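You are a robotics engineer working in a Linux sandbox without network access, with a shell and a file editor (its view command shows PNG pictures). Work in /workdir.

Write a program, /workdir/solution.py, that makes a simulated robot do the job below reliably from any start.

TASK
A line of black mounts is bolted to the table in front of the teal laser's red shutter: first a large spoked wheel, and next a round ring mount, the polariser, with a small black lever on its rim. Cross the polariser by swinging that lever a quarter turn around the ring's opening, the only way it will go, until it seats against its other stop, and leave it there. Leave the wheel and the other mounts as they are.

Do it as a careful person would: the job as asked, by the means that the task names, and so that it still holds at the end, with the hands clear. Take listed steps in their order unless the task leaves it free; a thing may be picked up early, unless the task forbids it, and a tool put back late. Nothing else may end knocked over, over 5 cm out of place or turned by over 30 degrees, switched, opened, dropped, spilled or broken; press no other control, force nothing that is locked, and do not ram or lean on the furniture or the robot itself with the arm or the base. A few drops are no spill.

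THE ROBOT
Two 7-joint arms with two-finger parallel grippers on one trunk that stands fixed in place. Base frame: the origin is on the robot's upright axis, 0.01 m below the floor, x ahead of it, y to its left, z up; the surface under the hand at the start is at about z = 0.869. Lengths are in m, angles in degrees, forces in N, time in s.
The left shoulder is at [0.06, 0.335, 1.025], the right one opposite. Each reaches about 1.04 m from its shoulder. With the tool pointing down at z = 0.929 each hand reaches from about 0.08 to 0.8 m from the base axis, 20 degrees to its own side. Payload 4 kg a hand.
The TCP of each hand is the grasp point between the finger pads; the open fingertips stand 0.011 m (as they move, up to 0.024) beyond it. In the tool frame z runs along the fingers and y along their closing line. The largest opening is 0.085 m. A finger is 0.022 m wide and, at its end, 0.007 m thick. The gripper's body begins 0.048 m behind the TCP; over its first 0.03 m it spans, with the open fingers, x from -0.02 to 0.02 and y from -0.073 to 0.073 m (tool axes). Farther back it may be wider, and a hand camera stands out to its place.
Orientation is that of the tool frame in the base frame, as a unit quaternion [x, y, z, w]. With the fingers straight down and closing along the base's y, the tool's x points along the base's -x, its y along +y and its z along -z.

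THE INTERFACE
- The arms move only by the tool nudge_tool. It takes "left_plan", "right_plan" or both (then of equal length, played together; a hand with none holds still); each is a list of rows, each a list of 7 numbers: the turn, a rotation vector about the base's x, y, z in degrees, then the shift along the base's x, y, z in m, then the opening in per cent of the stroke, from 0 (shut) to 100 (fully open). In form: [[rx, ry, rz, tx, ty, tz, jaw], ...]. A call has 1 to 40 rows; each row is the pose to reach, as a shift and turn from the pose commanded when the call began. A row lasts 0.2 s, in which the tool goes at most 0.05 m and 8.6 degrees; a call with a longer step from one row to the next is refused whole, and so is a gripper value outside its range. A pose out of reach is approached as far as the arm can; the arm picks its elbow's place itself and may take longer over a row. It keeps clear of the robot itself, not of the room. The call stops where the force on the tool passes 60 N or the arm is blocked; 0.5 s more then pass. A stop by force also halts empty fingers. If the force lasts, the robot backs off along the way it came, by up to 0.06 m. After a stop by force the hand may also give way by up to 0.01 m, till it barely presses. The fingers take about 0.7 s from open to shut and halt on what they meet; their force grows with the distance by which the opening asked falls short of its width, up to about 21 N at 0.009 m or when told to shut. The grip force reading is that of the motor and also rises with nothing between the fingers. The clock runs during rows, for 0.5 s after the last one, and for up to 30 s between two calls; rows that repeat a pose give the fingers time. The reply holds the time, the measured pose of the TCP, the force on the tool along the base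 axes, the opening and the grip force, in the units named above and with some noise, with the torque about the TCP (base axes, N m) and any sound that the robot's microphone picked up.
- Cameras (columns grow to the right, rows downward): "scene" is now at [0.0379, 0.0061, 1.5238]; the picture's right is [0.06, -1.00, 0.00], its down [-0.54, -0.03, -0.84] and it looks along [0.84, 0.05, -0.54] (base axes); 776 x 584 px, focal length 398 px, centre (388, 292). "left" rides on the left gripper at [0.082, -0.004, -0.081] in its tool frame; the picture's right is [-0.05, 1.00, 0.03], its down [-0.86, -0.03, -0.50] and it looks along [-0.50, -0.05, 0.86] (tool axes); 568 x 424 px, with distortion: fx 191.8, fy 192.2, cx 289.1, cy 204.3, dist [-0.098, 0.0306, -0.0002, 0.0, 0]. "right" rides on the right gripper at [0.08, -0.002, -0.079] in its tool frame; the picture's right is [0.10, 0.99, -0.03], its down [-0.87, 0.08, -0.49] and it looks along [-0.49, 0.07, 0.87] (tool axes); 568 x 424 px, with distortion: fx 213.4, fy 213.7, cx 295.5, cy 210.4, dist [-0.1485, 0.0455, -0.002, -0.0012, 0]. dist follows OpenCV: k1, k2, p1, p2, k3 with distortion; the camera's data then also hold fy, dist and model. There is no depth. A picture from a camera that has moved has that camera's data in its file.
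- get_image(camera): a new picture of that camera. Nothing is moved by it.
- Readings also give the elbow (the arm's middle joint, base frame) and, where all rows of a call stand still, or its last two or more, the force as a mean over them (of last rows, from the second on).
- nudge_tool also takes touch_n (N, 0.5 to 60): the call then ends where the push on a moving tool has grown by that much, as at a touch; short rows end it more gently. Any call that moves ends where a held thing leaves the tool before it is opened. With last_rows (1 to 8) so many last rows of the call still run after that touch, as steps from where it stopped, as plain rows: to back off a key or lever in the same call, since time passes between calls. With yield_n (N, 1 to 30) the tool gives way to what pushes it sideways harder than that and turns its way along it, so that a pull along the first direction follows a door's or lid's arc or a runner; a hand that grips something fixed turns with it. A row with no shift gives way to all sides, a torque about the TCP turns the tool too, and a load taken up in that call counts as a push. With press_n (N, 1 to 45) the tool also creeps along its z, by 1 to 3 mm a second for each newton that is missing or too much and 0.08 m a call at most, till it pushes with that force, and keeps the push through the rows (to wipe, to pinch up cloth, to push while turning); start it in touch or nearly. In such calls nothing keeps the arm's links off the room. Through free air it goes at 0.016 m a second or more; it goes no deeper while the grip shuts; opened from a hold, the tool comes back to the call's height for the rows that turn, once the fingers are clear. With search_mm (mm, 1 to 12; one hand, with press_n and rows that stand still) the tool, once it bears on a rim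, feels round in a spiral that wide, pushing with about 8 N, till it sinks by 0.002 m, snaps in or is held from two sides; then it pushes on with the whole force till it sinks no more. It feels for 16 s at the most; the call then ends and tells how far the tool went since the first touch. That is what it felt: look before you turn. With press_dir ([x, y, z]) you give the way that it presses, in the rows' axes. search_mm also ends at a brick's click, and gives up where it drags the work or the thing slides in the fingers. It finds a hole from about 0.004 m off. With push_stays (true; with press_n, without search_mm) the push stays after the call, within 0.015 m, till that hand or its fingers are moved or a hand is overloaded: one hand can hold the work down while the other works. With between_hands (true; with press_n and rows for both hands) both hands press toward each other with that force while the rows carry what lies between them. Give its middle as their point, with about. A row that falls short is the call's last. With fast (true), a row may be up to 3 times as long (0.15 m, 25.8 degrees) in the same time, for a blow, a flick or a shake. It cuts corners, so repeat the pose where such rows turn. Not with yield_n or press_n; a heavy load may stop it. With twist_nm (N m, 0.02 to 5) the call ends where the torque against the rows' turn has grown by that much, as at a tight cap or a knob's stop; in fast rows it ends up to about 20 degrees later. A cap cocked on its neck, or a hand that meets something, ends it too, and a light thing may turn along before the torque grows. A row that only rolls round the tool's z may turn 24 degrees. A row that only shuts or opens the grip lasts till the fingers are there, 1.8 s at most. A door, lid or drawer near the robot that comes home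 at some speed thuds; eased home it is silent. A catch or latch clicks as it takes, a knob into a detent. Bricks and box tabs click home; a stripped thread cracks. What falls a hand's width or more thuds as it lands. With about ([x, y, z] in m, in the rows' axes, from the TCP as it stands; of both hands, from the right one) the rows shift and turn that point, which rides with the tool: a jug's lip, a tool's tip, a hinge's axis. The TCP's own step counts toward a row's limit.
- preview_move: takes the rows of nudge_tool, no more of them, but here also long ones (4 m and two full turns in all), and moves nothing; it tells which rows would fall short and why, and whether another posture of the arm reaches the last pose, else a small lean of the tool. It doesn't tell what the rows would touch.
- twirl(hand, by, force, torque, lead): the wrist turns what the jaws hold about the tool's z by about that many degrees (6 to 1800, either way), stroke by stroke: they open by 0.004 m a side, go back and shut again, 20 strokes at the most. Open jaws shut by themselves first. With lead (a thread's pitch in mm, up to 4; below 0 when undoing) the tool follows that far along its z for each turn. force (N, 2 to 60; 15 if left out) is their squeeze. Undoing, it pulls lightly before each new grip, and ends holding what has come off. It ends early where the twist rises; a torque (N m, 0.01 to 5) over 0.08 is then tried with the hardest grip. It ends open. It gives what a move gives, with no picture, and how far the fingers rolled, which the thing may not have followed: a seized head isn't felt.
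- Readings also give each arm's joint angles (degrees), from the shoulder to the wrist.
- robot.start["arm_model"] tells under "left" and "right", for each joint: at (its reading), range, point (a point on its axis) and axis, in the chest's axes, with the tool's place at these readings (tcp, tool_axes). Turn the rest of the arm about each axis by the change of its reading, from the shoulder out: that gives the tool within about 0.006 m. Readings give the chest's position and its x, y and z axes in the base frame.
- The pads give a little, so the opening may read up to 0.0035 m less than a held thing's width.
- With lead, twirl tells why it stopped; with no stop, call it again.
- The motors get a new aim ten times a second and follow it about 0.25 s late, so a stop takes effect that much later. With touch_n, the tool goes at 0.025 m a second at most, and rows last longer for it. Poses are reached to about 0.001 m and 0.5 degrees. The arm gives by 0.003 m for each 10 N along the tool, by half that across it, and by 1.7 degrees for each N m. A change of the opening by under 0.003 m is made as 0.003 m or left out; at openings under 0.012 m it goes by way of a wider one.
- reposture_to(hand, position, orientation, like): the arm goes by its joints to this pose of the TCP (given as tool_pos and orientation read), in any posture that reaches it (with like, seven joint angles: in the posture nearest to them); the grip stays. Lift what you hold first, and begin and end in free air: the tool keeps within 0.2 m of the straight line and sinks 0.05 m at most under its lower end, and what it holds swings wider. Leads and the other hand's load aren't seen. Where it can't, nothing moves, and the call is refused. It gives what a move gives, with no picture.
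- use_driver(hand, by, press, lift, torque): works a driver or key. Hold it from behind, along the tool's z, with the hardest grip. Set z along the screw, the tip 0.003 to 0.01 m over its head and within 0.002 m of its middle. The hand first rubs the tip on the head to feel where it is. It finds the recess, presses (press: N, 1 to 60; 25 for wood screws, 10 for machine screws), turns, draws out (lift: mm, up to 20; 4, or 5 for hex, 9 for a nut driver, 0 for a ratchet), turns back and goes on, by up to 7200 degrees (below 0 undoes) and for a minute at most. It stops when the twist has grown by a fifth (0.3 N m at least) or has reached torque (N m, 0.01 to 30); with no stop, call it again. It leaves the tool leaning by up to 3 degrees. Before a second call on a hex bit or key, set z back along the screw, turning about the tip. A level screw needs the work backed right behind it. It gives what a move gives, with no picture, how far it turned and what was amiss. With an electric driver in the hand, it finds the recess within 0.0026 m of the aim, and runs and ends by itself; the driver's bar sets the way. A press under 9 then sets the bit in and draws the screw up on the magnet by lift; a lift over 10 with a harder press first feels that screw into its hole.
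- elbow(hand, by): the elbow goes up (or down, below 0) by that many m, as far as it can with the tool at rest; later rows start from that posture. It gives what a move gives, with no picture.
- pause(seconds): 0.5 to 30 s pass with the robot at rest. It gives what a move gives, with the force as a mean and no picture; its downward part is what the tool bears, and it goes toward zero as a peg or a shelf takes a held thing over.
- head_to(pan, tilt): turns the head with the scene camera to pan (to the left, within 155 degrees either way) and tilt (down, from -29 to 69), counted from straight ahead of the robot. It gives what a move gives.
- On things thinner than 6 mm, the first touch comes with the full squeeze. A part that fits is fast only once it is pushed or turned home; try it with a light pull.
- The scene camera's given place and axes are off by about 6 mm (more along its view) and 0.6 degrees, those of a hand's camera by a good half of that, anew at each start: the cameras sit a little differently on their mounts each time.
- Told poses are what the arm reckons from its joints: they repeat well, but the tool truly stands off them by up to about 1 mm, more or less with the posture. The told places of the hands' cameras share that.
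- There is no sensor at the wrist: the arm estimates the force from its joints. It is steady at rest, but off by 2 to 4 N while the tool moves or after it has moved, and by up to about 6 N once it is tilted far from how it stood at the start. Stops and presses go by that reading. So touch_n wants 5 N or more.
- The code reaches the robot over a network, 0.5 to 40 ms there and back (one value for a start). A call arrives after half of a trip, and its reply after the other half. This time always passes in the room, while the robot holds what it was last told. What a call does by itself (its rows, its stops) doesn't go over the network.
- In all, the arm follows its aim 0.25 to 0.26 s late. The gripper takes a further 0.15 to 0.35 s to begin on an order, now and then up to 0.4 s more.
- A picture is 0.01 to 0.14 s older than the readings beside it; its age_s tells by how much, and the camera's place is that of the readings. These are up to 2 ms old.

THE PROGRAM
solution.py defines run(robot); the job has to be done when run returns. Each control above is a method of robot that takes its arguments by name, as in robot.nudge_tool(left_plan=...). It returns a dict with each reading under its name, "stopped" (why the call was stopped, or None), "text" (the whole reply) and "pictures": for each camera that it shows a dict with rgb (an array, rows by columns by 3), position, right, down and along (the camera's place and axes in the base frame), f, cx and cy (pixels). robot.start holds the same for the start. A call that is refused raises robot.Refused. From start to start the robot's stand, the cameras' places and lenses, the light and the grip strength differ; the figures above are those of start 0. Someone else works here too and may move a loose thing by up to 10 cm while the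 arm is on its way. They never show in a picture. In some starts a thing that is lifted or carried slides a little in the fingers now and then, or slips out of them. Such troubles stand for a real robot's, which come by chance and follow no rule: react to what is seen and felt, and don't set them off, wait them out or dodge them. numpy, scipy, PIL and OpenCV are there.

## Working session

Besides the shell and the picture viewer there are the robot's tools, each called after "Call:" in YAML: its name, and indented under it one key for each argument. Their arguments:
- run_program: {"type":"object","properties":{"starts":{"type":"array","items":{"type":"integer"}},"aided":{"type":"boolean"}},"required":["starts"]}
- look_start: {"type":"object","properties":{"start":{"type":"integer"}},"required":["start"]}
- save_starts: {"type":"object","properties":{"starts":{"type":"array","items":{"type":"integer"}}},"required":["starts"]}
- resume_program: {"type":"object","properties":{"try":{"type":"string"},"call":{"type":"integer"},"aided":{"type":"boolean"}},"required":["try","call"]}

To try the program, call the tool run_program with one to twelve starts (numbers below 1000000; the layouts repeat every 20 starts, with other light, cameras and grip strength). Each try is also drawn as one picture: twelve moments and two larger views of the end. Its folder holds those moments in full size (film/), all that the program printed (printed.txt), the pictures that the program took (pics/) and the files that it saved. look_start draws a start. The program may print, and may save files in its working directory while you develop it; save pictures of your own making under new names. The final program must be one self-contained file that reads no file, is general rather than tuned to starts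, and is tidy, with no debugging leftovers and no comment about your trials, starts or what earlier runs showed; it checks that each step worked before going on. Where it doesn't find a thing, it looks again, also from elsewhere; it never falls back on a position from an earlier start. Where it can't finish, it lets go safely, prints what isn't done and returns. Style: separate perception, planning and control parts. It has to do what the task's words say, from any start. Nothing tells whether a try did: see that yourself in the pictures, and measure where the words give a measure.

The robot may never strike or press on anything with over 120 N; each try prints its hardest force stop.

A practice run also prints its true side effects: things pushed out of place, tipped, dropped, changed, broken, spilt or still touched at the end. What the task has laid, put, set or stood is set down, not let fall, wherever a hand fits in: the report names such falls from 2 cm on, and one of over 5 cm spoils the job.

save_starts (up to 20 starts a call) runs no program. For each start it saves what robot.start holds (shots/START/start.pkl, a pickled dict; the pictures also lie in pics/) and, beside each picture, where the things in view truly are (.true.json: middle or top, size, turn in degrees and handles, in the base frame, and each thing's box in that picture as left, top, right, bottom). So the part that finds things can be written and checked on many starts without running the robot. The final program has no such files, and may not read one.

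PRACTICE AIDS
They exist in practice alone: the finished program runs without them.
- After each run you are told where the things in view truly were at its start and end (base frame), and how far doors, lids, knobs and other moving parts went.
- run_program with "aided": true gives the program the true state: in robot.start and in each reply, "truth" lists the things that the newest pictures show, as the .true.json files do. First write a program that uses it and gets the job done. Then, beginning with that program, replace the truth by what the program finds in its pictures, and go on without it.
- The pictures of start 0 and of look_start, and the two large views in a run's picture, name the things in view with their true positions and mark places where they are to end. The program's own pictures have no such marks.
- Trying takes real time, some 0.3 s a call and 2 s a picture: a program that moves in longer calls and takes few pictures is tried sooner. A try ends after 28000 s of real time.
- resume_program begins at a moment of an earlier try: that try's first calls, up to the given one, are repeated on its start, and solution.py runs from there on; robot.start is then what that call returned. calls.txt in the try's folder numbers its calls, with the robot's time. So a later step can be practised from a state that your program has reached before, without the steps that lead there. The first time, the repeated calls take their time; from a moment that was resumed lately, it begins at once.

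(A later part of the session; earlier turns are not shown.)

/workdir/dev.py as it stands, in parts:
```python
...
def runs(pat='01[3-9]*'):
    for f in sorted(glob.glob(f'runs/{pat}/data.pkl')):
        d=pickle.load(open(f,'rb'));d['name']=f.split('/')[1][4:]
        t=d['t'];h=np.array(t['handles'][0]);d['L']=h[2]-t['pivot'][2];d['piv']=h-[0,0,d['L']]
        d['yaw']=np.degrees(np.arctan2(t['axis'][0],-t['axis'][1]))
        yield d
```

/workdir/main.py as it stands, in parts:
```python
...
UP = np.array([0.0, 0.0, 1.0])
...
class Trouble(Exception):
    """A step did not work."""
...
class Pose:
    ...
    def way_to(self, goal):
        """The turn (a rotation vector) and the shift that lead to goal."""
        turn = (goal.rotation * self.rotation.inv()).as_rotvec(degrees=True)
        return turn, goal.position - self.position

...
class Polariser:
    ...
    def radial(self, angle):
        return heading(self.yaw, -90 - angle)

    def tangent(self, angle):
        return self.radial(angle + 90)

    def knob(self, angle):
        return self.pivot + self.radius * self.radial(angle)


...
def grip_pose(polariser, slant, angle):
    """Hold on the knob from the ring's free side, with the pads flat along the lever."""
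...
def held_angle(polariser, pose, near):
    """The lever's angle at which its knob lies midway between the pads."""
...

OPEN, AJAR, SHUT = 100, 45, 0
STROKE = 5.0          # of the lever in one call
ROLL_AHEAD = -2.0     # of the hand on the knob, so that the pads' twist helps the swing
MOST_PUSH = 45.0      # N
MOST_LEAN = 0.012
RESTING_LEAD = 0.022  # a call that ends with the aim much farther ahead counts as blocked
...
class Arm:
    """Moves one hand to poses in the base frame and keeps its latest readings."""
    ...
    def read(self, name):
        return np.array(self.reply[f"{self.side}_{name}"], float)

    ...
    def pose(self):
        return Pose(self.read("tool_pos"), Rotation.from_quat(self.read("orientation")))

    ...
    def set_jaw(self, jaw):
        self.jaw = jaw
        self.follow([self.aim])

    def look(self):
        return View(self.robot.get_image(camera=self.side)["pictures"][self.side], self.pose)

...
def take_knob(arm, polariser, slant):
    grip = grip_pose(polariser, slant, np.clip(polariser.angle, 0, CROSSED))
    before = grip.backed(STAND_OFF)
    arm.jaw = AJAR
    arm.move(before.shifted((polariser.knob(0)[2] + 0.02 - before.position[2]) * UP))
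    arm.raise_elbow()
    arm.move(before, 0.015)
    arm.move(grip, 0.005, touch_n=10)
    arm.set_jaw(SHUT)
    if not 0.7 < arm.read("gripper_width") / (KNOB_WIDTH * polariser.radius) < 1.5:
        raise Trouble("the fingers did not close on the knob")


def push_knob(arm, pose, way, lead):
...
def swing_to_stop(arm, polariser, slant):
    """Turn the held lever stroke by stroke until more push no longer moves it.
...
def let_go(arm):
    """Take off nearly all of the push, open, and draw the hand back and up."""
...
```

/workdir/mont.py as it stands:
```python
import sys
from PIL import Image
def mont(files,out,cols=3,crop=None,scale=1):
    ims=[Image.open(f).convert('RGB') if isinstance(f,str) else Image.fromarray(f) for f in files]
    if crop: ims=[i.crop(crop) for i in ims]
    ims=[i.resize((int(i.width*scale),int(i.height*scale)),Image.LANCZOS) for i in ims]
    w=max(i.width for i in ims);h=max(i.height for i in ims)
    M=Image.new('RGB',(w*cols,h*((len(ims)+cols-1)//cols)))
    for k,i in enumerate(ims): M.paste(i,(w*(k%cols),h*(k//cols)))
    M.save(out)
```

Call:
run_program:
  starts: [4300,4301,4302,4303,4304,4305,4306,4307,4308,4314]

```text
start 4300: the program ran to its end; ended at 92 s after 55 calls; force stops 0; side effects: none; picture: runs/021_start4300/film.png
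truly, at the start (base frame, m): polariser lever middle [0.88, -0.051, 0.973], turned to 0.0 degrees (shut 0.0, open 90.0); beam viewing card middle [0.543, -0.163, 0.869], turned -35.0 degrees; blue glass filter middle [0.62, 0.005, 0.898], turned -144.0 degrees; long steel post middle [0.616, 0.123, 0.919], turned -81.0 degrees; post holder thumbscrew middle [0.713, -0.124, 0.916], turned to 0.0 degrees (shut 0.0, open 360.0); hex key middle [0.666, -0.271, 0.871], turned 5.0 degrees; red glass filter middle [0.647, 0.025, 0.898], turned -144.0 degrees; filter rack middle [0.652, 0.028, 0.881], turned -144.0 degrees; short steel post middle [0.663, 0.154, 0.907], turned -124.0 degrees; laser safety glasses middle [0.66, 0.31, 0.892], turned -59.0 degrees; grey glass filter middle [0.674, 0.044, 0.898], turned -144.0 degrees
truly, at the end (base frame, m): polariser lever middle [0.871, -0.051, 0.964], turned to 90.0 degrees (shut 0.0, open 90.0); post holder thumbscrew middle [0.713, -0.124, 0.916], turned to 0.0 degrees (shut 0.0, open 360.0); flip beam block middle [0.949, -0.32, 0.946], turned to 90.0 degrees (shut 0.0, open 90.0); hex key middle [0.666, -0.271, 0.871], turned 5.0 degrees; red glass filter middle [0.647, 0.025, 0.898], turned -144.0 degrees; grey glass filter middle [0.674, 0.044, 0.898], turned -144.0 degrees; blue glass filter middle [0.62, 0.005, 0.898], turned -144.0 degrees; filter wheel middle [0.882, 0.121, 0.991], turned to 0.0 degrees (shut 0.0, open 270.0); filter rack middle [0.652, 0.028, 0.881], turned -144.0 degrees; beam viewing card middle [0.543, -0.163, 0.869], turned -35.0 degrees; lint-free wipe middle [1.033, -0.02, 0.869], its own corners [[0.934, 0.018, 0.869], [0.934, 0.018, 0.87], [1.125, 0.033, 0.87], [1.125, 0.033,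 0.869]], 52% lying open; long steel post middle [0.616, 0.123, 0.919], turned -81.0 degrees; short steel post middle [0.663, 0.154, 0.907], turned -124.0 degrees; power meter middle [0.686, -0.467, 0.909], turned -90.0 degrees; sensor lead middle [0.842, -0.497, 0.898]; laser safety glasses middle [0.66, 0.31, 0.892], turned -59.0 degrees
truly, parts that move: polariser lever turns from 0 (shut) to 90 (open) degrees: 0 at the start, 0 to 90 on the way, 90 at the end; post holder thumbscrew turns from 0 (shut) to 360 (open) degrees: 0 at the start, 0 to 0 on the way, 0 at the end; meter on key slides from 0 (shut) to 1 (open) mm: -0 at the start, -0 to -0 on the way, -0 at the end; meter zero key slides from 0 (shut) to 1 (open) mm: -0 at the start, -0 to -0 on the way, -0 at the end; flip beam block turns from 0 (shut) to 90 (open) degrees: 90 at the start, 90 to 90 on the way, 90 at the end; filter wheel turns from 0 (shut) to 270 (open) degrees: 0 at the start, 0 to 0 on the way, 0 at the end; beam shutter turns from 0 (shut) to 70 (open) degrees: -0 at the start, -0 to -0 on the way, -0 at the end; laser power knob turns from 0 (shut) to 270 (open) degrees: 135 at the start, 135 to 135 on the way, 135 at the end
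The polariser is crossed: its lever is on the stop, seen at 91 degrees.

start 4301: the program ran to its end; ended at 84 s after 51 calls; force stops 0; side effects: none; picture: runs/021_start4301/film.png
truly, at the start (base frame, m): polariser lever middle [0.905, 0.01, 0.942], turned to 0.0 degrees (shut 0.0, open 90.0); long steel post middle [0.607, 0.256, 0.889], turned -49.0 degrees; grey glass filter middle [0.629, 0.111, 0.869], turned -39.0 degrees; laser safety glasses middle [0.653, 0.356, 0.863], turned -63.0 degrees; red glass filter middle [0.654, 0.09, 0.869], turned -39.0 degrees; filter rack middle [0.65, 0.094, 0.852], turned -39.0 degrees; beam viewing card middle [0.605, -0.15, 0.84], turned -96.0 degrees; short steel post middle [0.717, 0.185, 0.877], turned -109.0 degrees; blue glass filter middle [0.68, 0.07, 0.869], turned -39.0 degrees
truly, at the end (base frame, m): polariser lever middle [0.896, 0.009, 0.933], turned to 90.0 degrees (shut 0.0, open 90.0); post holder thumbscrew middle [0.743, -0.068, 0.887], turned to 0.0 degrees (shut 0.0, open 360.0); flip beam block middle [0.982, -0.252, 0.916], turned to 90.0 degrees (shut 0.0, open 90.0); blue glass filter middle [0.68, 0.07, 0.869], turned -39.0 degrees; filter wheel middle [0.901, 0.178, 0.96], turned to 0.0 degrees (shut 0.0, open 270.0); red glass filter middle [0.654, 0.09, 0.869], turned -39.0 degrees; hex key middle [0.702, -0.265, 0.842], turned -17.0 degrees; beam viewing card middle [0.605, -0.15, 0.84], turned -96.0 degrees; filter rack middle [0.65, 0.094, 0.852], turned -39.0 degrees; grey glass filter middle [0.629, 0.111, 0.869], turned -39.0 degrees; short steel post middle [0.717, 0.185, 0.877], turned -109.0 degrees; lint-free wipe middle [1.054, 0.045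, 0.84], its own corners [[0.956, 0.079, 0.84], [0.956, 0.079, 0.841], [1.142, 0.1, 0.841], [1.142, 0.1, 0.84]], 52% lying open; power meter middle [0.728, -0.406, 0.879], turned -89.0 degrees; screw dish middle [1.112, -0.191, 0.859], turned -140.0 degrees; laser safety glasses middle [0.653, 0.356, 0.863], turned -63.0 degrees; long steel post middle [0.607, 0.256, 0.889], turned -49.0 degrees
truly, parts that move: polariser lever turns from 0 (shut) to 90 (open) degrees: 0 at the start, 0 to 90 on the way, 90 at the end; post holder thumbscrew turns from 0 (shut) to 360 (open) degrees: 0 at the start, 0 to 0 on the way, 0 at the end; meter on key slides from 0 (shut) to 1 (open) mm: -0 at the start, -0 to -0 on the way, -0 at the end; meter zero key slides from 0 (shut) to 1 (open) mm: -0 at the start, -0 to -0 on the way, -0 at the end; flip beam block turns from 0 (shut) to 90 (open) degrees: 90 at the start, 90 to 90 on the way, 90 at the end; filter wheel turns from 0 (shut) to 270 (open) degrees: 0 at the start, 0 to 0 on the way, 0 at the end; beam shutter turns from 0 (shut) to 70 (open) degrees: -0 at the start, -0 to -0 on the way, -0 at the end; laser power knob turns from 0 (shut) to 270 (open) degrees: 135 at the start, 135 to 135 on the way, 135 at the end
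The polariser is crossed: its lever is on the stop, seen at 91 degrees.

start 4302: the program ran to its end; ended at 94 s after 58 calls; force stops 0; side effects: none; picture: runs/021_start4302/film.png
truly, at the start (base frame, m): polariser lever middle [0.893, -0.199, 1.066], turned to 0.0 degrees (shut 0.0, open 90.0); long steel post middle [0.606, 0.097, 1.007], turned -60.0 degrees; short steel post middle [0.659, 0.069, 0.993], turned -132.0 degrees; beam viewing card middle [0.539, -0.317, 0.952], turned -123.0 degrees; blue glass filter middle [0.608, -0.191, 0.984], turned -126.0 degrees; red glass filter middle [0.629, -0.161, 0.984], turned -126.0 degrees; laser safety glasses middle [0.688, 0.233, 0.978], turned -97.0 degrees; filter rack middle [0.633, -0.156, 0.965], turned -126.0 degrees; grey glass filter middle [0.651, -0.131, 0.984], turned -126.0 degrees; post holder thumbscrew middle [0.701, -0.258, 1.004], turned to 0.0 degrees (shut 0.0, open 360.0)
truly, at the end (base frame, m): polariser lever middle [0.883, -0.197, 1.056], turned to 90.0 degrees (shut 0.0, open 90.0); post holder thumbscrew middle [0.701, -0.258, 1.004], turned to 0.0 degrees (shut 0.0, open 360.0); red glass filter middle [0.629, -0.161, 0.984], turned -126.0 degrees; blue glass filter middle [0.608, -0.191, 0.984], turned -126.0 degrees; grey glass filter middle [0.651, -0.131, 0.984], turned -126.0 degrees; filter rack middle [0.633, -0.156, 0.965], turned -126.0 degrees; flip beam block middle [0.935, -0.501, 1.037], turned to 90.0 degrees (shut 0.0, open 90.0); filter wheel middle [0.916, -0.011, 1.086], turned to 0.0 degrees (shut 0.0, open 270.0); hex key middle [0.641, -0.422, 0.954], turned -66.0 degrees; beam viewing card middle [0.539, -0.317,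 0.952], turned -123.0 degrees; lint-free wipe middle [1.064, -0.184, 0.952], its own corners [[0.961, -0.13, 0.952], [0.961, -0.13, 0.952], [1.17, -0.137, 0.952], [1.17, -0.137, 0.952]], 52% lying open; laser safety glasses middle [0.688, 0.233, 0.978], turned -97.0 degrees; screw dish middle [1.091, -0.457, 0.973], turned -64.0 degrees; short steel post middle [0.659, 0.069, 0.993], turned -132.0 degrees; power meter middle [0.629, -0.63, 0.996], turned -97.0 degrees
truly, parts that move: polariser lever turns from 0 (shut) to 90 (open) degrees: 0 at the start, 0 to 90 on the way, 90 at the end; post holder thumbscrew turns from 0 (shut) to 360 (open) degrees: 0 at the start, 0 to 0 on the way, 0 at the end; filter wheel turns from 0 (shut) to 270 (open) degrees: 0 at the start, 0 to 0 on the way, 0 at the end; beam shutter turns from 0 (shut) to 70 (open) degrees: -0 at the start, -0 to -0 on the way, -0 at the end; flip beam block turns from 0 (shut) to 90 (open) degrees: 90 at the start, 90 to 90 on the way, 90 at the end
The polariser is crossed: its lever is on the stop, seen at 90 degrees.

start 4303: the program ran to its end; ended at 88 s after 53 calls; force stops 0; side effects: none; picture: runs/021_start4303/film.png
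truly, at the start (base frame, m): polariser lever middle [0.861, -0.019, 0.932], turned to 0.0 degrees (shut 0.0, open 90.0); beam viewing card middle [0.525, -0.143, 0.832], turned -79.0 degrees; long steel post middle [0.606, 0.232, 0.88], turned -119.0 degrees; short steel post middle [0.637, 0.171, 0.868], turned -37.0 degrees; blue glass filter middle [0.615, -0.022, 0.86], turned -124.0 degrees; red glass filter middle [0.633, 0.005, 0.86], turned -124.0 degrees; laser safety glasses middle [0.65, 0.34, 0.854], turned -40.0 degrees; grey glass filter middle [0.651, 0.031, 0.86], turned -124.0 degrees
truly, at the end (base frame, m): polariser lever middle [0.852, -0.019, 0.923], turned to 90.0 degrees (shut 0.0, open 90.0); post holder thumbscrew middle [0.698, -0.088, 0.877], turned to 0.0 degrees (shut 0.0, open 360.0); hex key middle [0.719, -0.232, 0.834], turned 37.0 degrees; blue glass filter middle [0.615, -0.022, 0.86], turned -124.0 degrees; red glass filter middle [0.633, 0.005, 0.86], turned -124.0 degrees; grey glass filter middle [0.651, 0.031, 0.86], turned -124.0 degrees; flip beam block middle [0.924, -0.28, 0.906], turned to 90.0 degrees (shut 0.0, open 90.0); filter rack middle [0.636, 0.009, 0.843], turned -124.0 degrees; filter wheel middle [0.864, 0.146, 0.949], turned to 0.0 degrees (shut 0.0, open 270.0); beam viewing card middle [0.525, -0.143, 0.832], turned -79.0 degrees; lint-free wipe middle [1.009, 0.008, 0.832], its own corners [[0.914, 0.047, 0.832], [0.914, 0.046, 0.832], [1.098, 0.058, 0.832], [1.098, 0.059, 0.832]], 52% lying open; short steel post middle [0.637, 0.171, 0.868], turned -37.0 degrees; power meter middle [0.667, -0.419, 0.87], turned -91.0 degrees; sensor lead middle [0.808, -0.455, 0.861]; laser safety glasses middle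 [0.65, 0.34, 0.854], turned -40.0 degrees; long steel post middle [0.606, 0.232, 0.88], turned -119.0 degrees
truly, parts that move: polariser lever turns from 0 (shut) to 90 (open) degrees: 0 at the start, 0 to 90 on the way, 90 at the end; post holder thumbscrew turns from 0 (shut) to 360 (open) degrees: 0 at the start, 0 to 0 on the way, 0 at the end; meter on key slides from 0 (shut) to 1 (open) mm: -0 at the start, -0 to -0 on the way, -0 at the end; meter zero key slides from 0 (shut) to 1 (open) mm: -0 at the start, -0 to -0 on the way, -0 at the end; flip beam block turns from 0 (shut) to 90 (open) degrees: 90 at the start, 90 to 90 on the way, 90 at the end; filter wheel turns from 0 (shut) to 270 (open) degrees: 0 at the start, 0 to 0 on the way, 0 at the end; beam shutter turns from 0 (shut) to 70 (open) degrees: -0 at the start, -0 to -0 on the way, -0 at the end; laser power knob turns from 0 (shut) to 270 (open) degrees: 135 at the start, 135 to 135 on the way, 135 at the end
The polariser is crossed: its lever is on the stop, seen at 91 degrees.

start 4304: the program ran to its end; ended at 84 s after 51 calls; force stops 0; side effects: none; picture: runs/021_start4304/film.png
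truly, at the start (base frame, m): polariser lever middle [0.84, -0.076, 0.964], turned to 0.0 degrees (shut 0.0, open 90.0); blue glass filter middle [0.588, -0.131, 0.889], turned -93.0 degrees; red glass filter middle [0.589, -0.098, 0.889], turned -93.0 degrees; grey glass filter middle [0.591, -0.064, 0.889], turned -93.0 degrees; filter rack middle [0.589, -0.092, 0.871], turned -93.0 degrees; post holder thumbscrew middle [0.678, -0.164, 0.907], turned to 0.0 degrees (shut 0.0, open 360.0); beam viewing card middle [0.587, -0.309, 0.859], turned -89.0 degrees; long steel post middle [0.573, 0.096, 0.909], turned -126.0 degrees; laser safety glasses middle [0.575, 0.266, 0.883], turned -95.0 degrees; short steel post middle [0.671, 0.097, 0.897], turned -77.0 degrees; hex key middle [0.73, -0.344, 0.861], turned -37.0 degrees
truly, at the end (base frame, m): polariser lever middle [0.831, -0.076, 0.955], turned to 90.0 degrees (shut 0.0, open 90.0); post holder thumbscrew middle [0.678, -0.164, 0.907], turned to 0.0 degrees (shut 0.0, open 360.0); blue glass filter middle [0.588, -0.131, 0.889], turned -93.0 degrees; red glass filter middle [0.589, -0.098, 0.889], turned -93.0 degrees; grey glass filter middle [0.591, -0.064, 0.889], turned -93.0 degrees; flip beam block middle [0.933, -0.34, 0.937], turned to 90.0 degrees (shut 0.0, open 90.0); filter rack middle [0.589, -0.092, 0.871], turned -93.0 degrees; hex key middle [0.73, -0.344, 0.861], turned -37.0 degrees; filter wheel middle [0.826, 0.097, 0.982], turned to 0.0 degrees (shut 0.0, open 270.0); beam viewing card middle [0.587, -0.309, 0.859], turned -89.0 degrees; short steel post middle [0.671, 0.097, 0.897], turned -77.0 degrees; lint-free wipe middle [0.991, -0.031, 0.859], its own corners [[0.888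, -0.001, 0.859], [0.888, -0.002, 0.86], [1.078, 0.03, 0.86], [1.078, 0.031, 0.859]], 52% lying open; laser safety glasses middle [0.575, 0.266, 0.883], turned -95.0 degrees; long steel post middle [0.573, 0.096, 0.909], turned -126.0 degrees; power meter middle [0.681, -0.512, 0.9], turned -85.0 degrees; screw dish middle [1.05, -0.311, 0.879], turned -78.0 degrees
truly, parts that move: polariser lever turns from 0 (shut) to 90 (open) degrees: 0 at the start, 0 to 90 on the way, 90 at the end; post holder thumbscrew turns from 0 (shut) to 360 (open) degrees: 0 at the start, 0 to 0 on the way, 0 at the end; flip beam block turns from 0 (shut) to 90 (open) degrees: 90 at the start, 90 to 90 on the way, 90 at the end; meter on key slides from 0 (shut) to 1 (open) mm: -0 at the start, -0 to -0 on the way, -0 at the end; filter wheel turns from 0 (shut) to 270 (open) degrees: 0 at the start, 0 to 0 on the way, 0 at the end; meter zero key slides from 0 (shut) to 1 (open) mm: -0 at the start, -0 to -0 on the way, -0 at the end; beam shutter turns from 0 (shut) to 70 (open) degrees: -0 at the start, -0 to -0 on the way, -0 at the end
The polariser is crossed: its lever is on the stop, seen at 91 degrees.

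start 4305: the program ran to its end; ended at 128 s after 76 calls; force stops 0; side effects: none; picture: runs/021_start4305/film.png
truly, at the start (base frame, m): polariser lever middle [0.986, 0.005, 0.953], turned to 0.0 degrees (shut 0.0, open 90.0); grey glass filter middle [0.723, 0.127, 0.879], turned -54.0 degrees; long steel post middle [0.752, 0.225, 0.899], turned -35.0 degrees; red glass filter middle [0.742, 0.1, 0.879], turned -54.0 degrees
truly, at the end (base frame, m): polariser lever middle [0.977, 0.005, 0.944], turned to 90.0 degrees (shut 0.0, open 90.0); post holder thumbscrew middle [0.817, -0.063, 0.897], turned to 0.0 degrees (shut 0.0, open 360.0); hex key middle [0.81, -0.223, 0.852], turned 21.0 degrees; flip beam block middle [1.046, -0.265, 0.926], turned to 90.0 degrees (shut 0.0, open 90.0); beam viewing card middle [0.733, -0.153, 0.85], turned -143.0 degrees; blue glass filter middle [0.762, 0.073, 0.879], turned -54.0 degrees; filter wheel middle [0.993, 0.176, 0.971], turned to 0.0 degrees (shut 0.0, open 270.0); red glass filter middle [0.742, 0.1, 0.879], turned -54.0 degrees; short steel post middle [0.786, 0.157, 0.887], turned -106.0 degrees; filter rack middle [0.739, 0.104, 0.862], turned -54.0 degrees; grey glass filter middle [0.723, 0.127, 0.879], turned -54.0 degrees; lint-free wipe middle [1.14, 0.031, 0.85], its own corners [[1.043, 0.072, 0.849], [1.043, 0.072, 0.85], [1.233, 0.08, 0.85], [1.233, 0.081, 0.849]], 52% lying open; power meter middle [0.779, -0.404, 0.89], turned -92.0 degrees; long steel post middle [0.752, 0.225, 0.899], turned -35.0 degrees; sensor lead middle [0.924, -0.444, 0.879]; screw dish middle [1.224, -0.185, 0.869], turned -41.0 degrees
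truly, parts that move: polariser lever turns from 0 (shut) to 90 (open) degrees: 0 at the start, 0 to 90 on the way, 90 at the end; post holder thumbscrew turns from 0 (shut) to 360 (open) degrees: 0 at the start, 0 to 0 on the way, 0 at the end; meter zero key slides from 0 (shut) to 1 (open) mm: -0 at the start, -0 to -0 on the way, -0 at the end; meter on key slides from 0 (shut) to 1 (open) mm: -0 at the start, -0 to -0 on the way, -0 at the end; flip beam block turns from 0 (shut) to 90 (open) degrees: 90 at the start, 90 to 90 on the way, 90 at the end; filter wheel turns from 0 (shut) to 270 (open) degrees: 0 at the start, 0 to 0 on the way, 0 at the end; beam shutter turns from 0 (shut) to 70 (open) degrees: -0 at the start, -0 to -0 on the way, -0 at the end; laser power knob turns from 0 (shut) to 270 (open) degrees: 135 at the start, 135 to 135 on the way, 135 at the end
Letting go to look again: the lever sticks at 11 degrees.
The polariser is crossed: its lever is on the stop, seen at 91 degrees.

start 4306: the program ran to its end; ended at 84 s after 51 calls; force stops 0; side effects: none; picture: runs/021_start4306/film.png
truly, at the start (base frame, m): polariser lever middle [0.905, 0.092, 0.982], turned to 0.0 degrees (shut 0.0, open 90.0); beam viewing card middle [0.57, -0.086, 0.876], turned -131.0 degrees; hex key middle [0.685, -0.088, 0.878], turned -52.0 degrees; meter on key middle [0.619, -0.353, 0.929], slid to -0.0 (shut 0.0, open 0.001); cap screw middle [0.548, -0.385, 0.88], turned -53.0 degrees; meter zero key middle [0.619, -0.353, 0.898], slid to -0.0 (shut 0.0, open 0.001); power meter middle [0.672, -0.312, 0.917], turned -96.0 degrees; post holder thumbscrew middle [0.729, 0.032, 0.924], turned to 0.0 degrees (shut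 0.0, open 360.0)
truly, at the end (base frame, m): polariser lever middle [0.896, 0.092, 0.973], turned to 90.0 degrees (shut 0.0, open 90.0); post holder thumbscrew middle [0.729, 0.032, 0.924], turned to 0.0 degrees (shut 0.0, open 360.0); blue glass filter middle [0.682, 0.142, 0.906], turned -42.0 degrees; hex key middle [0.685, -0.088, 0.878], turned -52.0 degrees; flip beam block middle [0.951, -0.186, 0.954], turned to 90.0 degrees (shut 0.0, open 90.0); red glass filter middle [0.657, 0.165, 0.906], turned -42.0 degrees; filter wheel middle [0.922, 0.265, 1.0], turned to 0.0 degrees (shut 0.0, open 270.0); filter rack middle [0.653, 0.169, 0.888], turned -42.0 degrees; grey glass filter middle [0.631, 0.187, 0.906], turned -42.0 degrees; beam viewing card middle [0.57, -0.086, 0.876], turned -131.0 degrees; lint-free wipe middle [1.062, 0.109, 0.876], its own corners [[0.966, 0.156, 0.876], [0.966, 0.156, 0.877], [1.16, 0.154, 0.877], [1.16, 0.155, 0.876]], 52% lying open; long steel post middle [0.652, 0.312, 0.927], turned -40.0 degrees; power meter middle [0.672, -0.312, 0.917], turned -96.0 degrees; short steel post middle [0.735, 0.339, 0.915], turned -72.0 degrees; sensor lead middle [0.822, -0.358, 0.906]; beam shutter middle [0.955, 0.39, 0.992], turned to -0.0 degrees (shut 0.0, open 70.0)
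truly, parts that move: polariser lever turns from 0 (shut) to 90 (open) degrees: 0 at the start, 0 to 90 on the way, 90 at the end; meter on key slides from 0 (shut) to 1 (open) mm: -0 at the start, -0 to -0 on the way, -0 at the end; meter zero key slides from 0 (shut) to 1 (open) mm: -0 at the start, -0 to -0 on the way, -0 at the end; post holder thumbscrew turns from 0 (shut) to 360 (open) degrees: 0 at the start, 0 to 0 on the way, 0 at the end; flip beam block turns from 0 (shut) to 90 (open) degrees: 90 at the start, 90 to 90 on the way, 90 at the end; filter wheel turns from 0 (shut) to 270 (open) degrees: 0 at the start, 0 to 0 on the way, 0 at the end; beam shutter turns from 0 (shut) to 70 (open) degrees: -0 at the start, -0 to -0 on the way, -0 at the end; laser power knob turns from 0 (shut) to 270 (open) degrees: 135 at the start, 135 to 135 on the way, 135 at the end
The polariser is crossed: its lever is on the stop, seen at 93 degrees.

start 4307: the program ran to its end; ended at 86 s after 51 calls; force stops 0; side effects: none; picture: runs/021_start4307/film.png
truly, at the start (base frame, m): polariser lever middle [0.844, -0.039, 0.982], turned to 0.0 degrees (shut 0.0, open 90.0); long steel post middle [0.599, 0.187, 0.927], turned -65.0 degrees; beam viewing card middle [0.508, -0.158, 0.877], turned -137.0 degrees; short steel post middle [0.641, 0.198, 0.915], turned -53.0 degrees; blue glass filter middle [0.629, -0.035, 0.906], turned -133.0 degrees; red glass filter middle [0.652, -0.011, 0.906], turned -133.0 degrees; grey glass filter middle [0.675, 0.014, 0.906], turned -133.0 degrees; filter rack middle [0.656, -0.006, 0.889], turned -133.0 degrees; post holder thumbscrew middle [0.668, -0.097, 0.924], turned to 0.0 degrees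 (shut 0.0, open 360.0); hex key middle [0.622, -0.227, 0.879], turned -15.0 degrees
truly, at the end (base frame, m): polariser lever middle [0.835, -0.038, 0.973], turned to 90.0 degrees (shut 0.0, open 90.0); post holder thumbscrew middle [0.668, -0.097, 0.924], turned to 0.0 degrees (shut 0.0, open 360.0); blue glass filter middle [0.629, -0.035, 0.906], turned -133.0 degrees; red glass filter middle [0.652, -0.011, 0.906], turned -133.0 degrees; grey glass filter middle [0.675, 0.014, 0.906], turned -133.0 degrees; filter rack middle [0.656, -0.006, 0.889], turned -133.0 degrees; hex key middle [0.622, -0.227, 0.879], turned -15.0 degrees; flip beam block middle [0.887, -0.316, 0.954], turned to 90.0 degrees (shut 0.0, open 90.0); filter wheel middle [0.862, 0.133, 1.0], turned to 0.0 degrees (shut 0.0, open 270.0); beam viewing card middle [0.508, -0.158, 0.877], turned -137.0 degrees; laser safety glasses middle [0.645, 0.369, 0.9], turned -140.0 degrees; lint-free wipe middle [1.001, -0.023, 0.877], its own corners [[0.905, 0.025, 0.877], [0.905, 0.025, 0.877], [1.098, 0.022, 0.877], [1.098, 0.022, 0.877]], 52% lying open; long steel post middle [0.599, 0.187, 0.927], turned -65.0 degrees; short steel post middle [0.641, 0.198, 0.915], turned -53.0 degrees; power meter middle [0.608, -0.439, 0.917], turned -96.0 degrees; sensor lead middle [0.752, -0.489, 0.907]
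truly, parts that move: polariser lever turns from 0 (shut) to 90 (open) degrees: 0 at the start, 0 to 90 on the way, 90 at the end; post holder thumbscrew turns from 0 (shut) to 360 (open) degrees: 0 at the start, 0 to 0 on the way, 0 at the end; flip beam block turns from 0 (shut) to 90 (open) degrees: 90 at the start, 90 to 90 on the way, 90 at the end; meter on key slides from 0 (shut) to 1 (open) mm: -0 at the start, -0 to -0 on the way, -0 at the end; meter zero key slides from 0 (shut) to 1 (open) mm: -0 at the start, -0 to -0 on the way, -0 at the end; filter wheel turns from 0 (shut) to 270 (open) degrees: 0 at the start, 0 to 0 on the way, 0 at the end; beam shutter turns from 0 (shut) to 70 (open) degrees: -0 at the start, -0 to -0 on the way, -0 at the end; laser power knob turns from 0 (shut) to 270 (open) degrees: 135 at the start, 135 to 135 on the way, 135 at the end
The polariser is crossed: its lever is on the stop, seen at 91 degrees.

start 4308: the program ran to its end; ended at 88 s after 52 calls; force stops 0; side effects: none; picture: runs/021_start4308/film.png
truly, at the start (base frame, m): polariser lever middle [0.922, 0.069, 1.071], turned to 0.0 degrees (shut 0.0, open 90.0); long steel post middle [0.614, 0.312, 1.01], turned -24.0 degrees; grey glass filter middle [0.634, 0.152, 0.987], turned -35.0 degrees; beam viewing card middle [0.673, -0.116, 0.955], turned -79.0 degrees; red glass filter middle [0.664, 0.131, 0.987], turned -35.0 degrees; laser safety glasses middle [0.597, 0.45, 0.981], turned -80.0 degrees; filter rack middle [0.659, 0.134, 0.968], turned -35.0 degrees; blue glass filter middle [0.695, 0.11, 0.987], turned -35.0 degrees; post holder thumbscrew middle [0.746, -0.037, 1.008], turned to 0.0 degrees (shut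 0.0, open 360.0)
truly, at the end (base frame, m): polariser lever middle [0.912, 0.068, 1.061], turned to 90.0 degrees (shut 0.0, open 90.0); post holder thumbscrew middle [0.746, -0.037, 1.008], turned to 0.0 degrees (shut 0.0, open 360.0); blue glass filter middle [0.695, 0.11, 0.987], turned -35.0 degrees; laser safety glasses middle [0.597, 0.45, 0.981], turned -80.0 degrees; beam viewing card middle [0.673, -0.116, 0.955], turned -79.0 degrees; flip beam block middle [1.037, -0.221, 1.041], turned to 90.0 degrees (shut 0.0, open 90.0); filter wheel middle [0.9, 0.26, 1.091], turned to 0.0 degrees (shut 0.0, open 270.0); red glass filter middle [0.664, 0.131, 0.987], turned -35.0 degrees; hex key middle [0.761, -0.234, 0.957], turned -8.0 degrees; filter rack middle [0.659, 0.134, 0.968], turned -35.0 degrees; long steel post middle [0.614, 0.312, 1.01], turned -24.0 degrees; grey glass filter middle [0.634, 0.152, 0.987], turned -35.0 degrees; short steel post middle [0.713, 0.232, 0.997], turned -49.0 degrees; lint-free wipe middle [1.088, 0.125, 0.955], its own corners [[0.973, 0.153, 0.955], [0.973, 0.153, 0.955], [1.182, 0.197, 0.955], [1.182, 0.197, 0.955]], 52% lying open; power meter middle [0.766, -0.422, 1.0], turned -83.0 degrees
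truly, parts that move: polariser lever turns from 0 (shut) to 90 (open) degrees: 0 at the start, 0 to 90 on the way, 90 at the end; post holder thumbscrew turns from 0 (shut) to 360 (open) degrees: 0 at the start, 0 to 0 on the way, 0 at the end; meter on key slides from 0 (shut) to 2 (open) mm: -0 at the start, -0 to -0 on the way, -0 at the end; meter zero key slides from 0 (shut) to 2 (open) mm: -0 at the start, -0 to -0 on the way, -0 at the end; filter wheel turns from 0 (shut) to 270 (open) degrees: 0 at the start, 0 to 0 on the way, 0 at the end; flip beam block turns from 0 (shut) to 90 (open) degrees: 90 at the start, 90 to 90 on the way, 90 at the end; beam shutter turns from 0 (shut) to 70 (open) degrees: -0 at the start, -0 to -0 on the way, -0 at the end
The polariser is crossed: its lever is on the stop, seen at 91 degrees.

start 4314: the program ran to its end; ended at 87 s after 52 calls; force stops 0; side effects: none; picture: runs/021_start4314/film.png
truly, at the start (base frame, m): polariser lever middle [0.957, 0.008, 0.981], turned to 0.0 degrees (shut 0.0, open 90.0); long steel post middle [0.704, 0.221, 0.925], turned -128.0 degrees; laser safety glasses middle [0.7, 0.358, 0.899], turned -26.0 degrees; beam viewing card middle [0.711, -0.116, 0.875], turned -122.0 degrees; blue glass filter middle [0.698, 0.059, 0.904], turned -143.0 degrees; red glass filter middle [0.725, 0.079, 0.904], turned -143.0 degrees; filter rack middle [0.73, 0.083, 0.887], turned -143.0 degrees; grey glass filter middle [0.752, 0.1, 0.904], turned -143.0 degrees; short steel post middle [0.778, 0.199, 0.913], turned -89.0 degrees; post holder thumbscrew middle [0.793, -0.081, 0.923], turned to 0.0 degrees (shut 0.0, open 360.0)
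truly, at the end (base frame, m): polariser lever middle [0.948, 0.008, 0.972], turned to 90.0 degrees (shut 0.0, open 90.0); post holder thumbscrew middle [0.793, -0.081, 0.923], turned to 0.0 degrees (shut 0.0, open 360.0); beam viewing card middle [0.711, -0.116, 0.875], turned -122.0 degrees; flip beam block middle [1.051, -0.259, 0.953], turned to 90.0 degrees (shut 0.0, open 90.0); red glass filter middle [0.725, 0.079, 0.904], turned -143.0 degrees; grey glass filter middle [0.752, 0.1, 0.904], turned -143.0 degrees; filter wheel middle [0.944, 0.183, 0.999], turned to 0.0 degrees (shut 0.0, open 270.0); hex key middle [0.812, -0.273, 0.877], turned -14.0 degrees; blue glass filter middle [0.698, 0.059, 0.904], turned -143.0 degrees; filter rack middle [0.73, 0.083, 0.887], turned -143.0 degrees; short steel post middle [0.778, 0.199, 0.913], turned -89.0 degrees; lint-free wipe middle [1.11, 0.053, 0.875], its own corners [[1.006, 0.083, 0.875], [1.006, 0.083, 0.875], [1.198, 0.115, 0.875], [1.198, 0.115, 0.875]], 52% lying open; power meter middle [0.796, -0.432, 0.916], turned -86.0 degrees; long steel post middle [0.704, 0.221, 0.925], turned -128.0 degrees; laser safety glasses middle [0.7, 0.358, 0.899], turned -26.0 degrees; sensor lead middle [0.952, -0.449, 0.905]
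truly, parts that move: polariser lever turns from 0 (shut) to 90 (open) degrees: 0 at the start, 0 to 90 on the way, 90 at the end; post holder thumbscrew turns from 0 (shut) to 360 (open) degrees: 0 at the start, 0 to 0 on the way, 0 at the end; meter on key slides from 0 (shut) to 1 (open) mm: -0 at the start, -0 to -0 on the way, -0 at the end; meter zero key slides from 0 (shut) to 1 (open) mm: -0 at the start, -0 to -0 on the way, -0 at the end; flip beam block turns from 0 (shut) to 90 (open) degrees: 90 at the start, 90 to 90 on the way, 90 at the end; filter wheel turns from 0 (shut) to 270 (open) degrees: 0 at the start, 0 to 0 on the way, 0 at the end; beam shutter turns from 0 (shut) to 70 (open) degrees: -0 at the start, -0 to -0 on the way, -0 at the end; laser power knob turns from 0 (shut) to 270 (open) degrees: 135 at the start, 135 to 135 on the way, 135 at the end
The polariser is crossed: its lever is on the stop, seen at 91 degrees.
```

```bash
cd /workdir && cp main.py sol_v2.py && cat > inject4.py <<'E'


# ---- diagnosis
np.set_printoptions(suppress=True, linewidth=220, precision=1)
_take = take_knob
def take_knob(arm, p, slant):
    t = [t for t in arm.robot.start['truth'] if 'polar' in t['name']][0]
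    h = np.array(t['handles'][0]); L = h[2] - t['pivot'][2]
    T = Polariser(h - L * UP, np.degrees(np.arctan2(t['axis'][0], -t['axis'][1])), L)
    print('err', (p.pivot - T.pivot) * 1000, round(p.yaw - T.yaw, 1), round((p.radius - L) * 1000, 1), p.angle, 'slant', slant)
    n = [0]
    def follow(poses, **k):
        Arm.follow(arm, poses, **k)
        n[0] += 1
        if n[0] > 12: return
        a = held_angle(T, arm.pose, 10)
        B = np.array([T.tangent(a), T.radial(a), T.axis])
        turn, shift = arm.pose.way_to(arm.aim)
        print('%.0f' % a, 'F', B @ arm.read('contact_force'), 'knob', arm.pose.rotation.inv().apply(T.knob(a) - arm.pose.position) * 1000, 'lag', B @ shift * 1000, 'w%.1f' % (arm.read('gripper_width') * 1000), arm.read('joint angles')[[2, 3]])
    arm.follow = follow
    _take(arm, p, slant)
E
cat main.py inject4.py > solution.py
```

```text
(no output)
```

Call:
run_program:
  starts: [4305]
  aided: true

```text
start 4305: the program ran to its end; ended at 131 s after 76 calls; force stops 0; side effects: none; picture: runs/022_start4305/film.png
truly, at the start (base frame, m): polariser lever middle [0.986, 0.005, 0.953], turned to 0.0 degrees (shut 0.0, open 90.0); grey glass filter middle [0.723, 0.127, 0.879], turned -54.0 degrees; long steel post middle [0.752, 0.225, 0.899], turned -35.0 degrees; red glass filter middle [0.742, 0.1, 0.879], turned -54.0 degrees
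truly, at the end (base frame, m): polariser lever middle [0.977, 0.005, 0.944], turned to 90.0 degrees (shut 0.0, open 90.0); post holder thumbscrew middle [0.817, -0.063, 0.897], turned to 0.0 degrees (shut 0.0, open 360.0); hex key middle [0.81, -0.223, 0.852], turned 21.0 degrees; flip beam block middle [1.046, -0.265, 0.926], turned to 90.0 degrees (shut 0.0, open 90.0); blue glass filter middle [0.762, 0.073, 0.879], turned -54.0 degrees; beam viewing card middle [0.733, -0.153, 0.85], turned -143.0 degrees; filter wheel middle [0.993, 0.176, 0.971], turned to 0.0 degrees (shut 0.0, open 270.0); red glass filter middle [0.742, 0.1, 0.879], turned -54.0 degrees; short steel post middle [0.786, 0.157, 0.887], turned -106.0 degrees; filter rack middle [0.739, 0.104, 0.862], turned -54.0 degrees; grey glass filter middle [0.723, 0.127, 0.879], turned -54.0 degrees; lint-free wipe middle [1.14, 0.031, 0.85], its own corners [[1.043, 0.072, 0.849], [1.043, 0.072, 0.85], [1.233, 0.08, 0.85], [1.233, 0.081, 0.849]], 52% lying open; long steel post middle [0.752, 0.225, 0.899], turned -35.0 degrees; power meter middle [0.779, -0.404, 0.89], turned -92.0 degrees; sensor lead middle [0.924, -0.444, 0.879]; screw dish middle [1.224, -0.185, 0.869], turned -41.0 degrees
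truly, parts that move: polariser lever turns from 0 (shut) to 90 (open) degrees: 0 at the start, 0 to 90 on the way, 90 at the end; post holder thumbscrew turns from 0 (shut) to 360 (open) degrees: 0 at the start, 0 to 0 on the way, 0 at the end; meter zero key slides from 0 (shut) to 1 (open) mm: -0 at the start, -0 to -0 on the way, -0 at the end; meter on key slides from 0 (shut) to 1 (open) mm: -0 at the start, -0 to -0 on the way, -0 at the end; flip beam block turns from 0 (shut) to 90 (open) degrees: 90 at the start, 90 to 90 on the way, 90 at the end; filter wheel turns from 0 (shut) to 270 (open) degrees: 0 at the start, 0 to 0 on the way, 0 at the end; beam shutter turns from 0 (shut) to 70 (open) degrees: -0 at the start, -0 to -0 on the way, -0 at the end; laser power knob turns from 0 (shut) to 270 (open) degrees: 135 at the start, 135 to 135 on the way, 135 at the end
err [0.8 0.5 2.7] -0.2 0.1 0.0 slant 48
0 F [-2.6  3.6 -1.1] knob [-9.9 -0.  53.3] lag [-0.   0.1 -0.3] w38.1 [ 5.8 40.2]
-0 F [-2.4  4.1 -1.5] knob [-3.3  0.  52.2] lag [0.3 0.3 0.1] w38.1 [ 5.5 40.5]
-2 F [-1.9  4.4 -0.5] knob [-3.8 -0.  13.8] lag [ 1.  -0.4  1.2] w38.1 [11.1 22.9]
-1 F [ 0.5  4.9 -1.1] knob [-3.9  0.  13.1] lag [ 0.2 -0.1  0.7] w10.9 [10.6 23.2]
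1 F [-10.9   3.5   2.2] knob [-4.1 -0.  13.1] lag [ 2.5 -0.3  0.6] w11.2 [ 9.  26.2]
3 F [-16.1   3.6   3.5] knob [-3.8 -0.  13.2] lag [ 5.5 -0.1  1.2] w11.2 [ 7.5 28.9]
4 F [-20.8   2.2   4.9] knob [-3.7  0.  13.3] lag [ 8.8 -0.2  1.6] w11.2 [ 6.  31.4]
5 F [-26.4   1.2   6.4] knob [-3.8 -0.  13. ] lag [12.3 -0.4  1.7] w11.2 [ 4.9 33.2]
7 F [-37.7  -0.9  11.5] knob [-3.9 -0.  13.3] lag [15.7 -0.7  2. ] w11.2 [ 3.6 35.1]
8 F [-44.8  -2.4  13.5] knob [-3.7 -0.  13.2] lag [18.8 -0.6  2.1] w11.2 [ 2.9 36.7]
11 F [-49.6  -4.6  13.8] knob [-3.6  0.  13.6] lag [21.3 -0.7  2.4] w11.2 [ 2.3 38.3]
Letting go to look again: the lever sticks at 12 degrees.
11 F [-7.9  3.8 -0. ] knob [-3.6 -0.  13.6] lag [ 1.8 -0.1  0.2] w11.2 [ 2.8 37.6]
err [1.  0.8 1.3] -0.3 0.4 14.0 slant 52
11 F [-4.5  2.6 -1.8] knob [-8.9 -0.  55.3] lag [-0.  -0.3  0.3] w38.1 [ 9.3 39.3]
13 F [-3.8  3.9 -0.5] knob [-2.5 -0.  52.2] lag [-0.2  0.1  0.1] w38.1 [ 9.  39.6]
12 F [-4.1  3.5 -1.2] knob [-2.9  0.  12.5] lag [ 0.9 -0.4  0.4] w38.1 [13.6 22.4]
12 F [-5.9  3.3 -1.3] knob [-2.6  0.  12.7] lag [ 1.1 -0.3  0.6] w11.2 [13.8 22.2]
13 F [-9.8  1.7  0.7] knob [-2.3  0.  13. ] lag [2.6 0.1 1.1] w11.6 [11.8 24.8]
16 F [-15.8  -0.7   2.1] knob [-2.3 -0.  12.7] lag [5.6 0.1 1.7] w11.6 [10.7 26.6]
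17 F [-23.9  -3.    2.5] knob [-2.3  0.  12.7] lag [ 8.7 -0.   2.2] w11.6 [ 9.2 29.6]
18 F [-29.5  -5.6   5.5] knob [-2.   0.  12.9] lag [12.3 -0.2  2.8] w11.6 [ 8.6 31.1]
20 F [-36.   -8.5   6.3] knob [-2.  -0.  13.1] lag [15.  -0.3  3.4] w11.6 [ 8.  33.3]
23 F [-39.4 -11.4   7. ] knob [-2.1  0.  13.3] lag [17.1 -0.4  4. ] w11.6 [ 7.6 34.3]
27 F [-39.6 -12.4   5.2] knob [-1.9 -0.  13.3] lag [18.4 -0.2  4.6] w11.6 [ 7.3 35.6]
31 F [-40.2 -15.1   6.2] knob [-1.4  0.  13.4] lag [18.7  0.2  5.3] w11.2 [ 7.4 37.3]
The polariser is crossed: its lever is on the stop, seen at 91 degrees.
```

```bash
cd /workdir && sed -n 15,23p runs/021_start4305/calls.txt; cat > inject5.py <<'E'


# ---- experiment
np.set_printoptions(suppress=True, linewidth=220, precision=1)
def run(robot):
    arm = Arm(robot, 'right'); arm.jaw = SHUT
    T = p = Polariser(np.array([0.9868, 0.005, 0.9467]), -2.5, 0.057)
    arm.aim = grip_pose(p, 48, 0)
    def follow(poses, **k):
        Arm.follow(arm, poses, **k)
        a = held_angle(T, arm.pose, 10)
        B = np.array([T.tangent(a), T.radial(a), T.axis])
        turn, shift = arm.pose.way_to(arm.aim); R = arm.pose.rotation.inv()
        print('%.0f' % a, 'F', B @ arm.read('contact_force'), 'M', R.apply(arm.read('ft_torque')), 'rot', R.apply(turn), 'lag', B @ shift * 1000, 'w%.1f' % (arm.read('gripper_width') * 1000), arm.read('finger_force'))
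    arm.follow = follow
    try: swing_to_stop(arm, p, 48)
    except Trouble as t: print(t)
    arm.look(); robot.get_image(camera='scene')
    print(arm.read('joint angles'), arm.read('elbow') * 1000)
E
cat main.py inject5.py > solution.py
```

```text
15 28.6 s get_image
16 32.6 s nudge_tool
17 33.4 s elbow
18 34.1 s nudge_tool
19 37.0 s nudge_tool
20 38.5 s nudge_tool
21 40.1 s nudge_tool
22 41.6 s nudge_tool
23 43.1 s nudge_tool
```

Call:
resume_program:
  try: "021_start4305"
  call: 20
  aided: true

```text
start 4305: the program ran to its end; ended at 48 s after 8 calls; force stops 0; side effects: polariser is still touched; polariser does not stay where it was left; picture: runs/023_start4305/film.png
truly, at the start (base frame, m): polariser lever middle [0.986, 0.005, 0.953], turned to 0.0 degrees (shut 0.0, open 90.0); grey glass filter middle [0.723, 0.127, 0.879], turned -54.0 degrees; long steel post middle [0.752, 0.225, 0.899], turned -35.0 degrees; red glass filter middle [0.742, 0.1, 0.879], turned -54.0 degrees
truly, at the end (base frame, m): polariser lever middle [0.985, 0.005, 0.953], turned to 11.2 degrees (shut 0.0, open 90.0); filter wheel middle [0.993, 0.176, 0.971], turned to 0.0 degrees (shut 0.0, open 270.0); post holder thumbscrew middle [0.817, -0.063, 0.897], turned to 0.0 degrees (shut 0.0, open 360.0); lint-free wipe middle [1.14, 0.031, 0.85], its own corners [[1.043, 0.072, 0.849], [1.043, 0.072, 0.85], [1.233, 0.08, 0.85], [1.233, 0.081, 0.849]], 52% lying open; blue glass filter middle [0.762, 0.073, 0.879], turned -54.0 degrees; short steel post middle [0.786, 0.157, 0.887], turned -106.0 degrees; red glass filter middle [0.742, 0.1, 0.879], turned -54.0 degrees; filter rack middle [0.739, 0.104, 0.862], turned -54.0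 degrees; grey glass filter middle [0.723, 0.127, 0.879], turned -54.0 degrees; hex key middle [0.81, -0.223, 0.852], turned 21.0 degrees; beam shutter middle [1.019, 0.3, 0.963], turned to -0.0 degrees (shut 0.0, open 70.0); beam viewing card middle [0.733, -0.153, 0.85], turned -143.0 degrees; long steel post middle [0.752, 0.225, 0.899], turned -35.0 degrees; screw dish middle [1.224, -0.185, 0.869], turned -41.0 degrees; laser power knob middle [0.949, 0.389, 0.902], turned to 135.0 degrees (shut 0.0, open 270.0); laser safety glasses middle [0.769, 0.362, 0.873], turned -32.0 degrees
truly, parts that move: polariser lever turns from 0 (shut) to 90 (open) degrees: 0 at the start, 0 to 11.2 on the way, 11.2 at the end; post holder thumbscrew turns from 0 (shut) to 360 (open) degrees: 0 at the start, 0 to 0 on the way, 0 at the end; meter zero key slides from 0 (shut) to 1 (open) mm: -0 at the start, -0 to -0 on the way, -0 at the end; flip beam block turns from 0 (shut) to 90 (open) degrees: 90 at the start, 90 to 90 on the way, 90 at the end; filter wheel turns from 0 (shut) to 270 (open) degrees: 0 at the start, 0 to 0 on the way, 0 at the end; beam shutter turns from 0 (shut) to 70 (open) degrees: -0 at the start, -0 to -0 on the way, -0 at the end; laser power knob turns from 0 (shut) to 270 (open) degrees: 135 at the start, 135 to 135 on the way, 135 at the end
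2 F [-10.1   4.3   2.3] M [-0.1  1.1  1.4] rot [ 0.1 -1.3 -3.6] lag [ 3.6  0.4 -0.5] w11.2 91.6
4 F [-16.4   3.2   5.5] M [ 0.3 -0.3  1.8] rot [ 0.7 -2.  -3.6] lag [ 6.5  0.4 -1. ] w11.2 91.8
5 F [-25.1   1.8   8.3] M [0.  0.5 1.9] rot [ 1.  -2.8 -3.9] lag [ 9.9  0.5 -1.3] w11.2 92.0
7 F [-33.7  -0.2  11.8] M [-0.2  1.5  2.1] rot [ 1.5 -3.5 -4. ] lag [13.4  0.4 -1.7] w11.2 90.9
8 F [-42.7  -2.1  16. ] M [-0.3  1.9  1.8] rot [ 2.  -4.  -4.1] lag [16.8  0.2 -2. ] w11.2 92.4
11 F [-49.3  -5.9  18.2] M [-0.2  2.   1.3] rot [ 2.4 -4.3 -3.2] lag [18.6  0.6 -2.1] w11.2 91.5
the lever sticks at 11 degrees
[ 10.3  71.    2.9  36.9  80.2 -35.1 -64.1] [ 451.9 -264.1 1161.9]
```

```bash
cd /workdir && cp main.py solution.py && python3 - <<'E'
from dev import runs,np
from main import *
for d in runs():
    L=[(q,r) for s,pos,q,r in d['LOG'][2:] if r['right_gripper_width']<0.02]
    tw=[(Rotation.from_quat(r['right_orientation']).inv()*Rotation.from_quat(q)).as_rotvec(degrees=True) for q,r in L]
    f=[o[2] for o in d['out']]
    print(d['name'],'grip',L[0][1]['right_finger_force'],'w',L[0][1]['right_gripper_width'],'r %.4f'%d['L'],'twist %.1f'%np.min(np.array(tw)[:10,1]),'hump %.0f low %.0f'%(max(f[:8]),np.median(f[12:16])))
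E
```

```text
start100 grip 33.2 w 0.0113 r 0.0570 twist -0.9 hump 29 low 23
start101 grip 31.9 w 0.0112 r 0.0570 twist -1.0 hump 13 low 7
start102 grip 47.7 w 0.0124 r 0.0630 twist -1.0 hump 5 low 3
start103 grip 46.6 w 0.0109 r 0.0560 twist -1.2 hump 11 low 7
start104 grip 76.3 w 0.0112 r 0.0580 twist -2.2 hump 27 low 17
start105 grip 71.8 w 0.0108 r 0.0570 twist -1.3 hump 20 low 11
start106 grip 89.4 w 0.0113 r 0.0580 twist -1.2 hump 11 low 4
start107 grip 68.4 w 0.0112 r 0.0580 twist -1.1 hump 6 low 2
start108 grip 44.0 w 0.0122 r 0.0650 twist -1.8 hump 30 low 16
start111 grip 46.9 w 0.0112 r 0.0570 twist -0.8 hump 4 low 4
```

```bash
cd /workdir && python3 - <<'E'
s=open('main.py').read()
def rep(a,b):
    global s
    assert s.count(a)==1,(s.count(a),a)
    s=s.replace(a,b)
rep('''    def look(self):
''','''    def ease_grip(self, force):
        """Lessen the squeeze of the shut fingers to about force (N), if it is well above that."""
        share = force / max(self.read("finger_force"), force)
        if share < 0.8:
            self.set_jaw(OPEN * (self.read("gripper_width") - share * FULL_BITE) / JAW_STROKE)

    def look(self):
''')
rep('''OPEN, AJAR, SHUT = 100, 45, 0
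''','''OPEN, AJAR, SHUT = 100, 45, 0
JAW_STROKE = 0.085
FULL_BITE = 0.009     # the fingers squeeze hardest when asked this far under a thing's width
SQUEEZE = 30.0        # N; in a harder grip the knob cannot turn between the pads
''')
rep('''        raise Trouble("the fingers did not close on the knob")
''','''        raise Trouble("the fingers did not close on the knob")
    arm.ease_grip(SQUEEZE)
''')
open('main.py','w').write(s)
t=open('inject5.py').read()
t=t.replace("    try: swing_to_stop","    arm.ease_grip(SQUEEZE)\n    try: swing_to_stop")
a=t.index("        print('%.0f' % a");b=t.index("    arm.follow = follow")
t=t[:a]+"        print('%.0f/%.0fN/tw%.1f/d%.0f/w%.1f/g%.0f' % (a, -B[0] @ arm.read('contact_force'), R.apply(turn)[1], 1000 * R.apply(T.knob(a) - arm.pose.position)[2], arm.read('gripper_width') * 1000, arm.read('finger_force')), end='  ')\n"+t[b:]
t=t[:t.index("    arm.look();")]+"    del arm.follow; let_go(arm)\n"
open('inject5.py','w').write(t)
E
cat main.py inject5.py > solution.py
```

```text
(no output)
```

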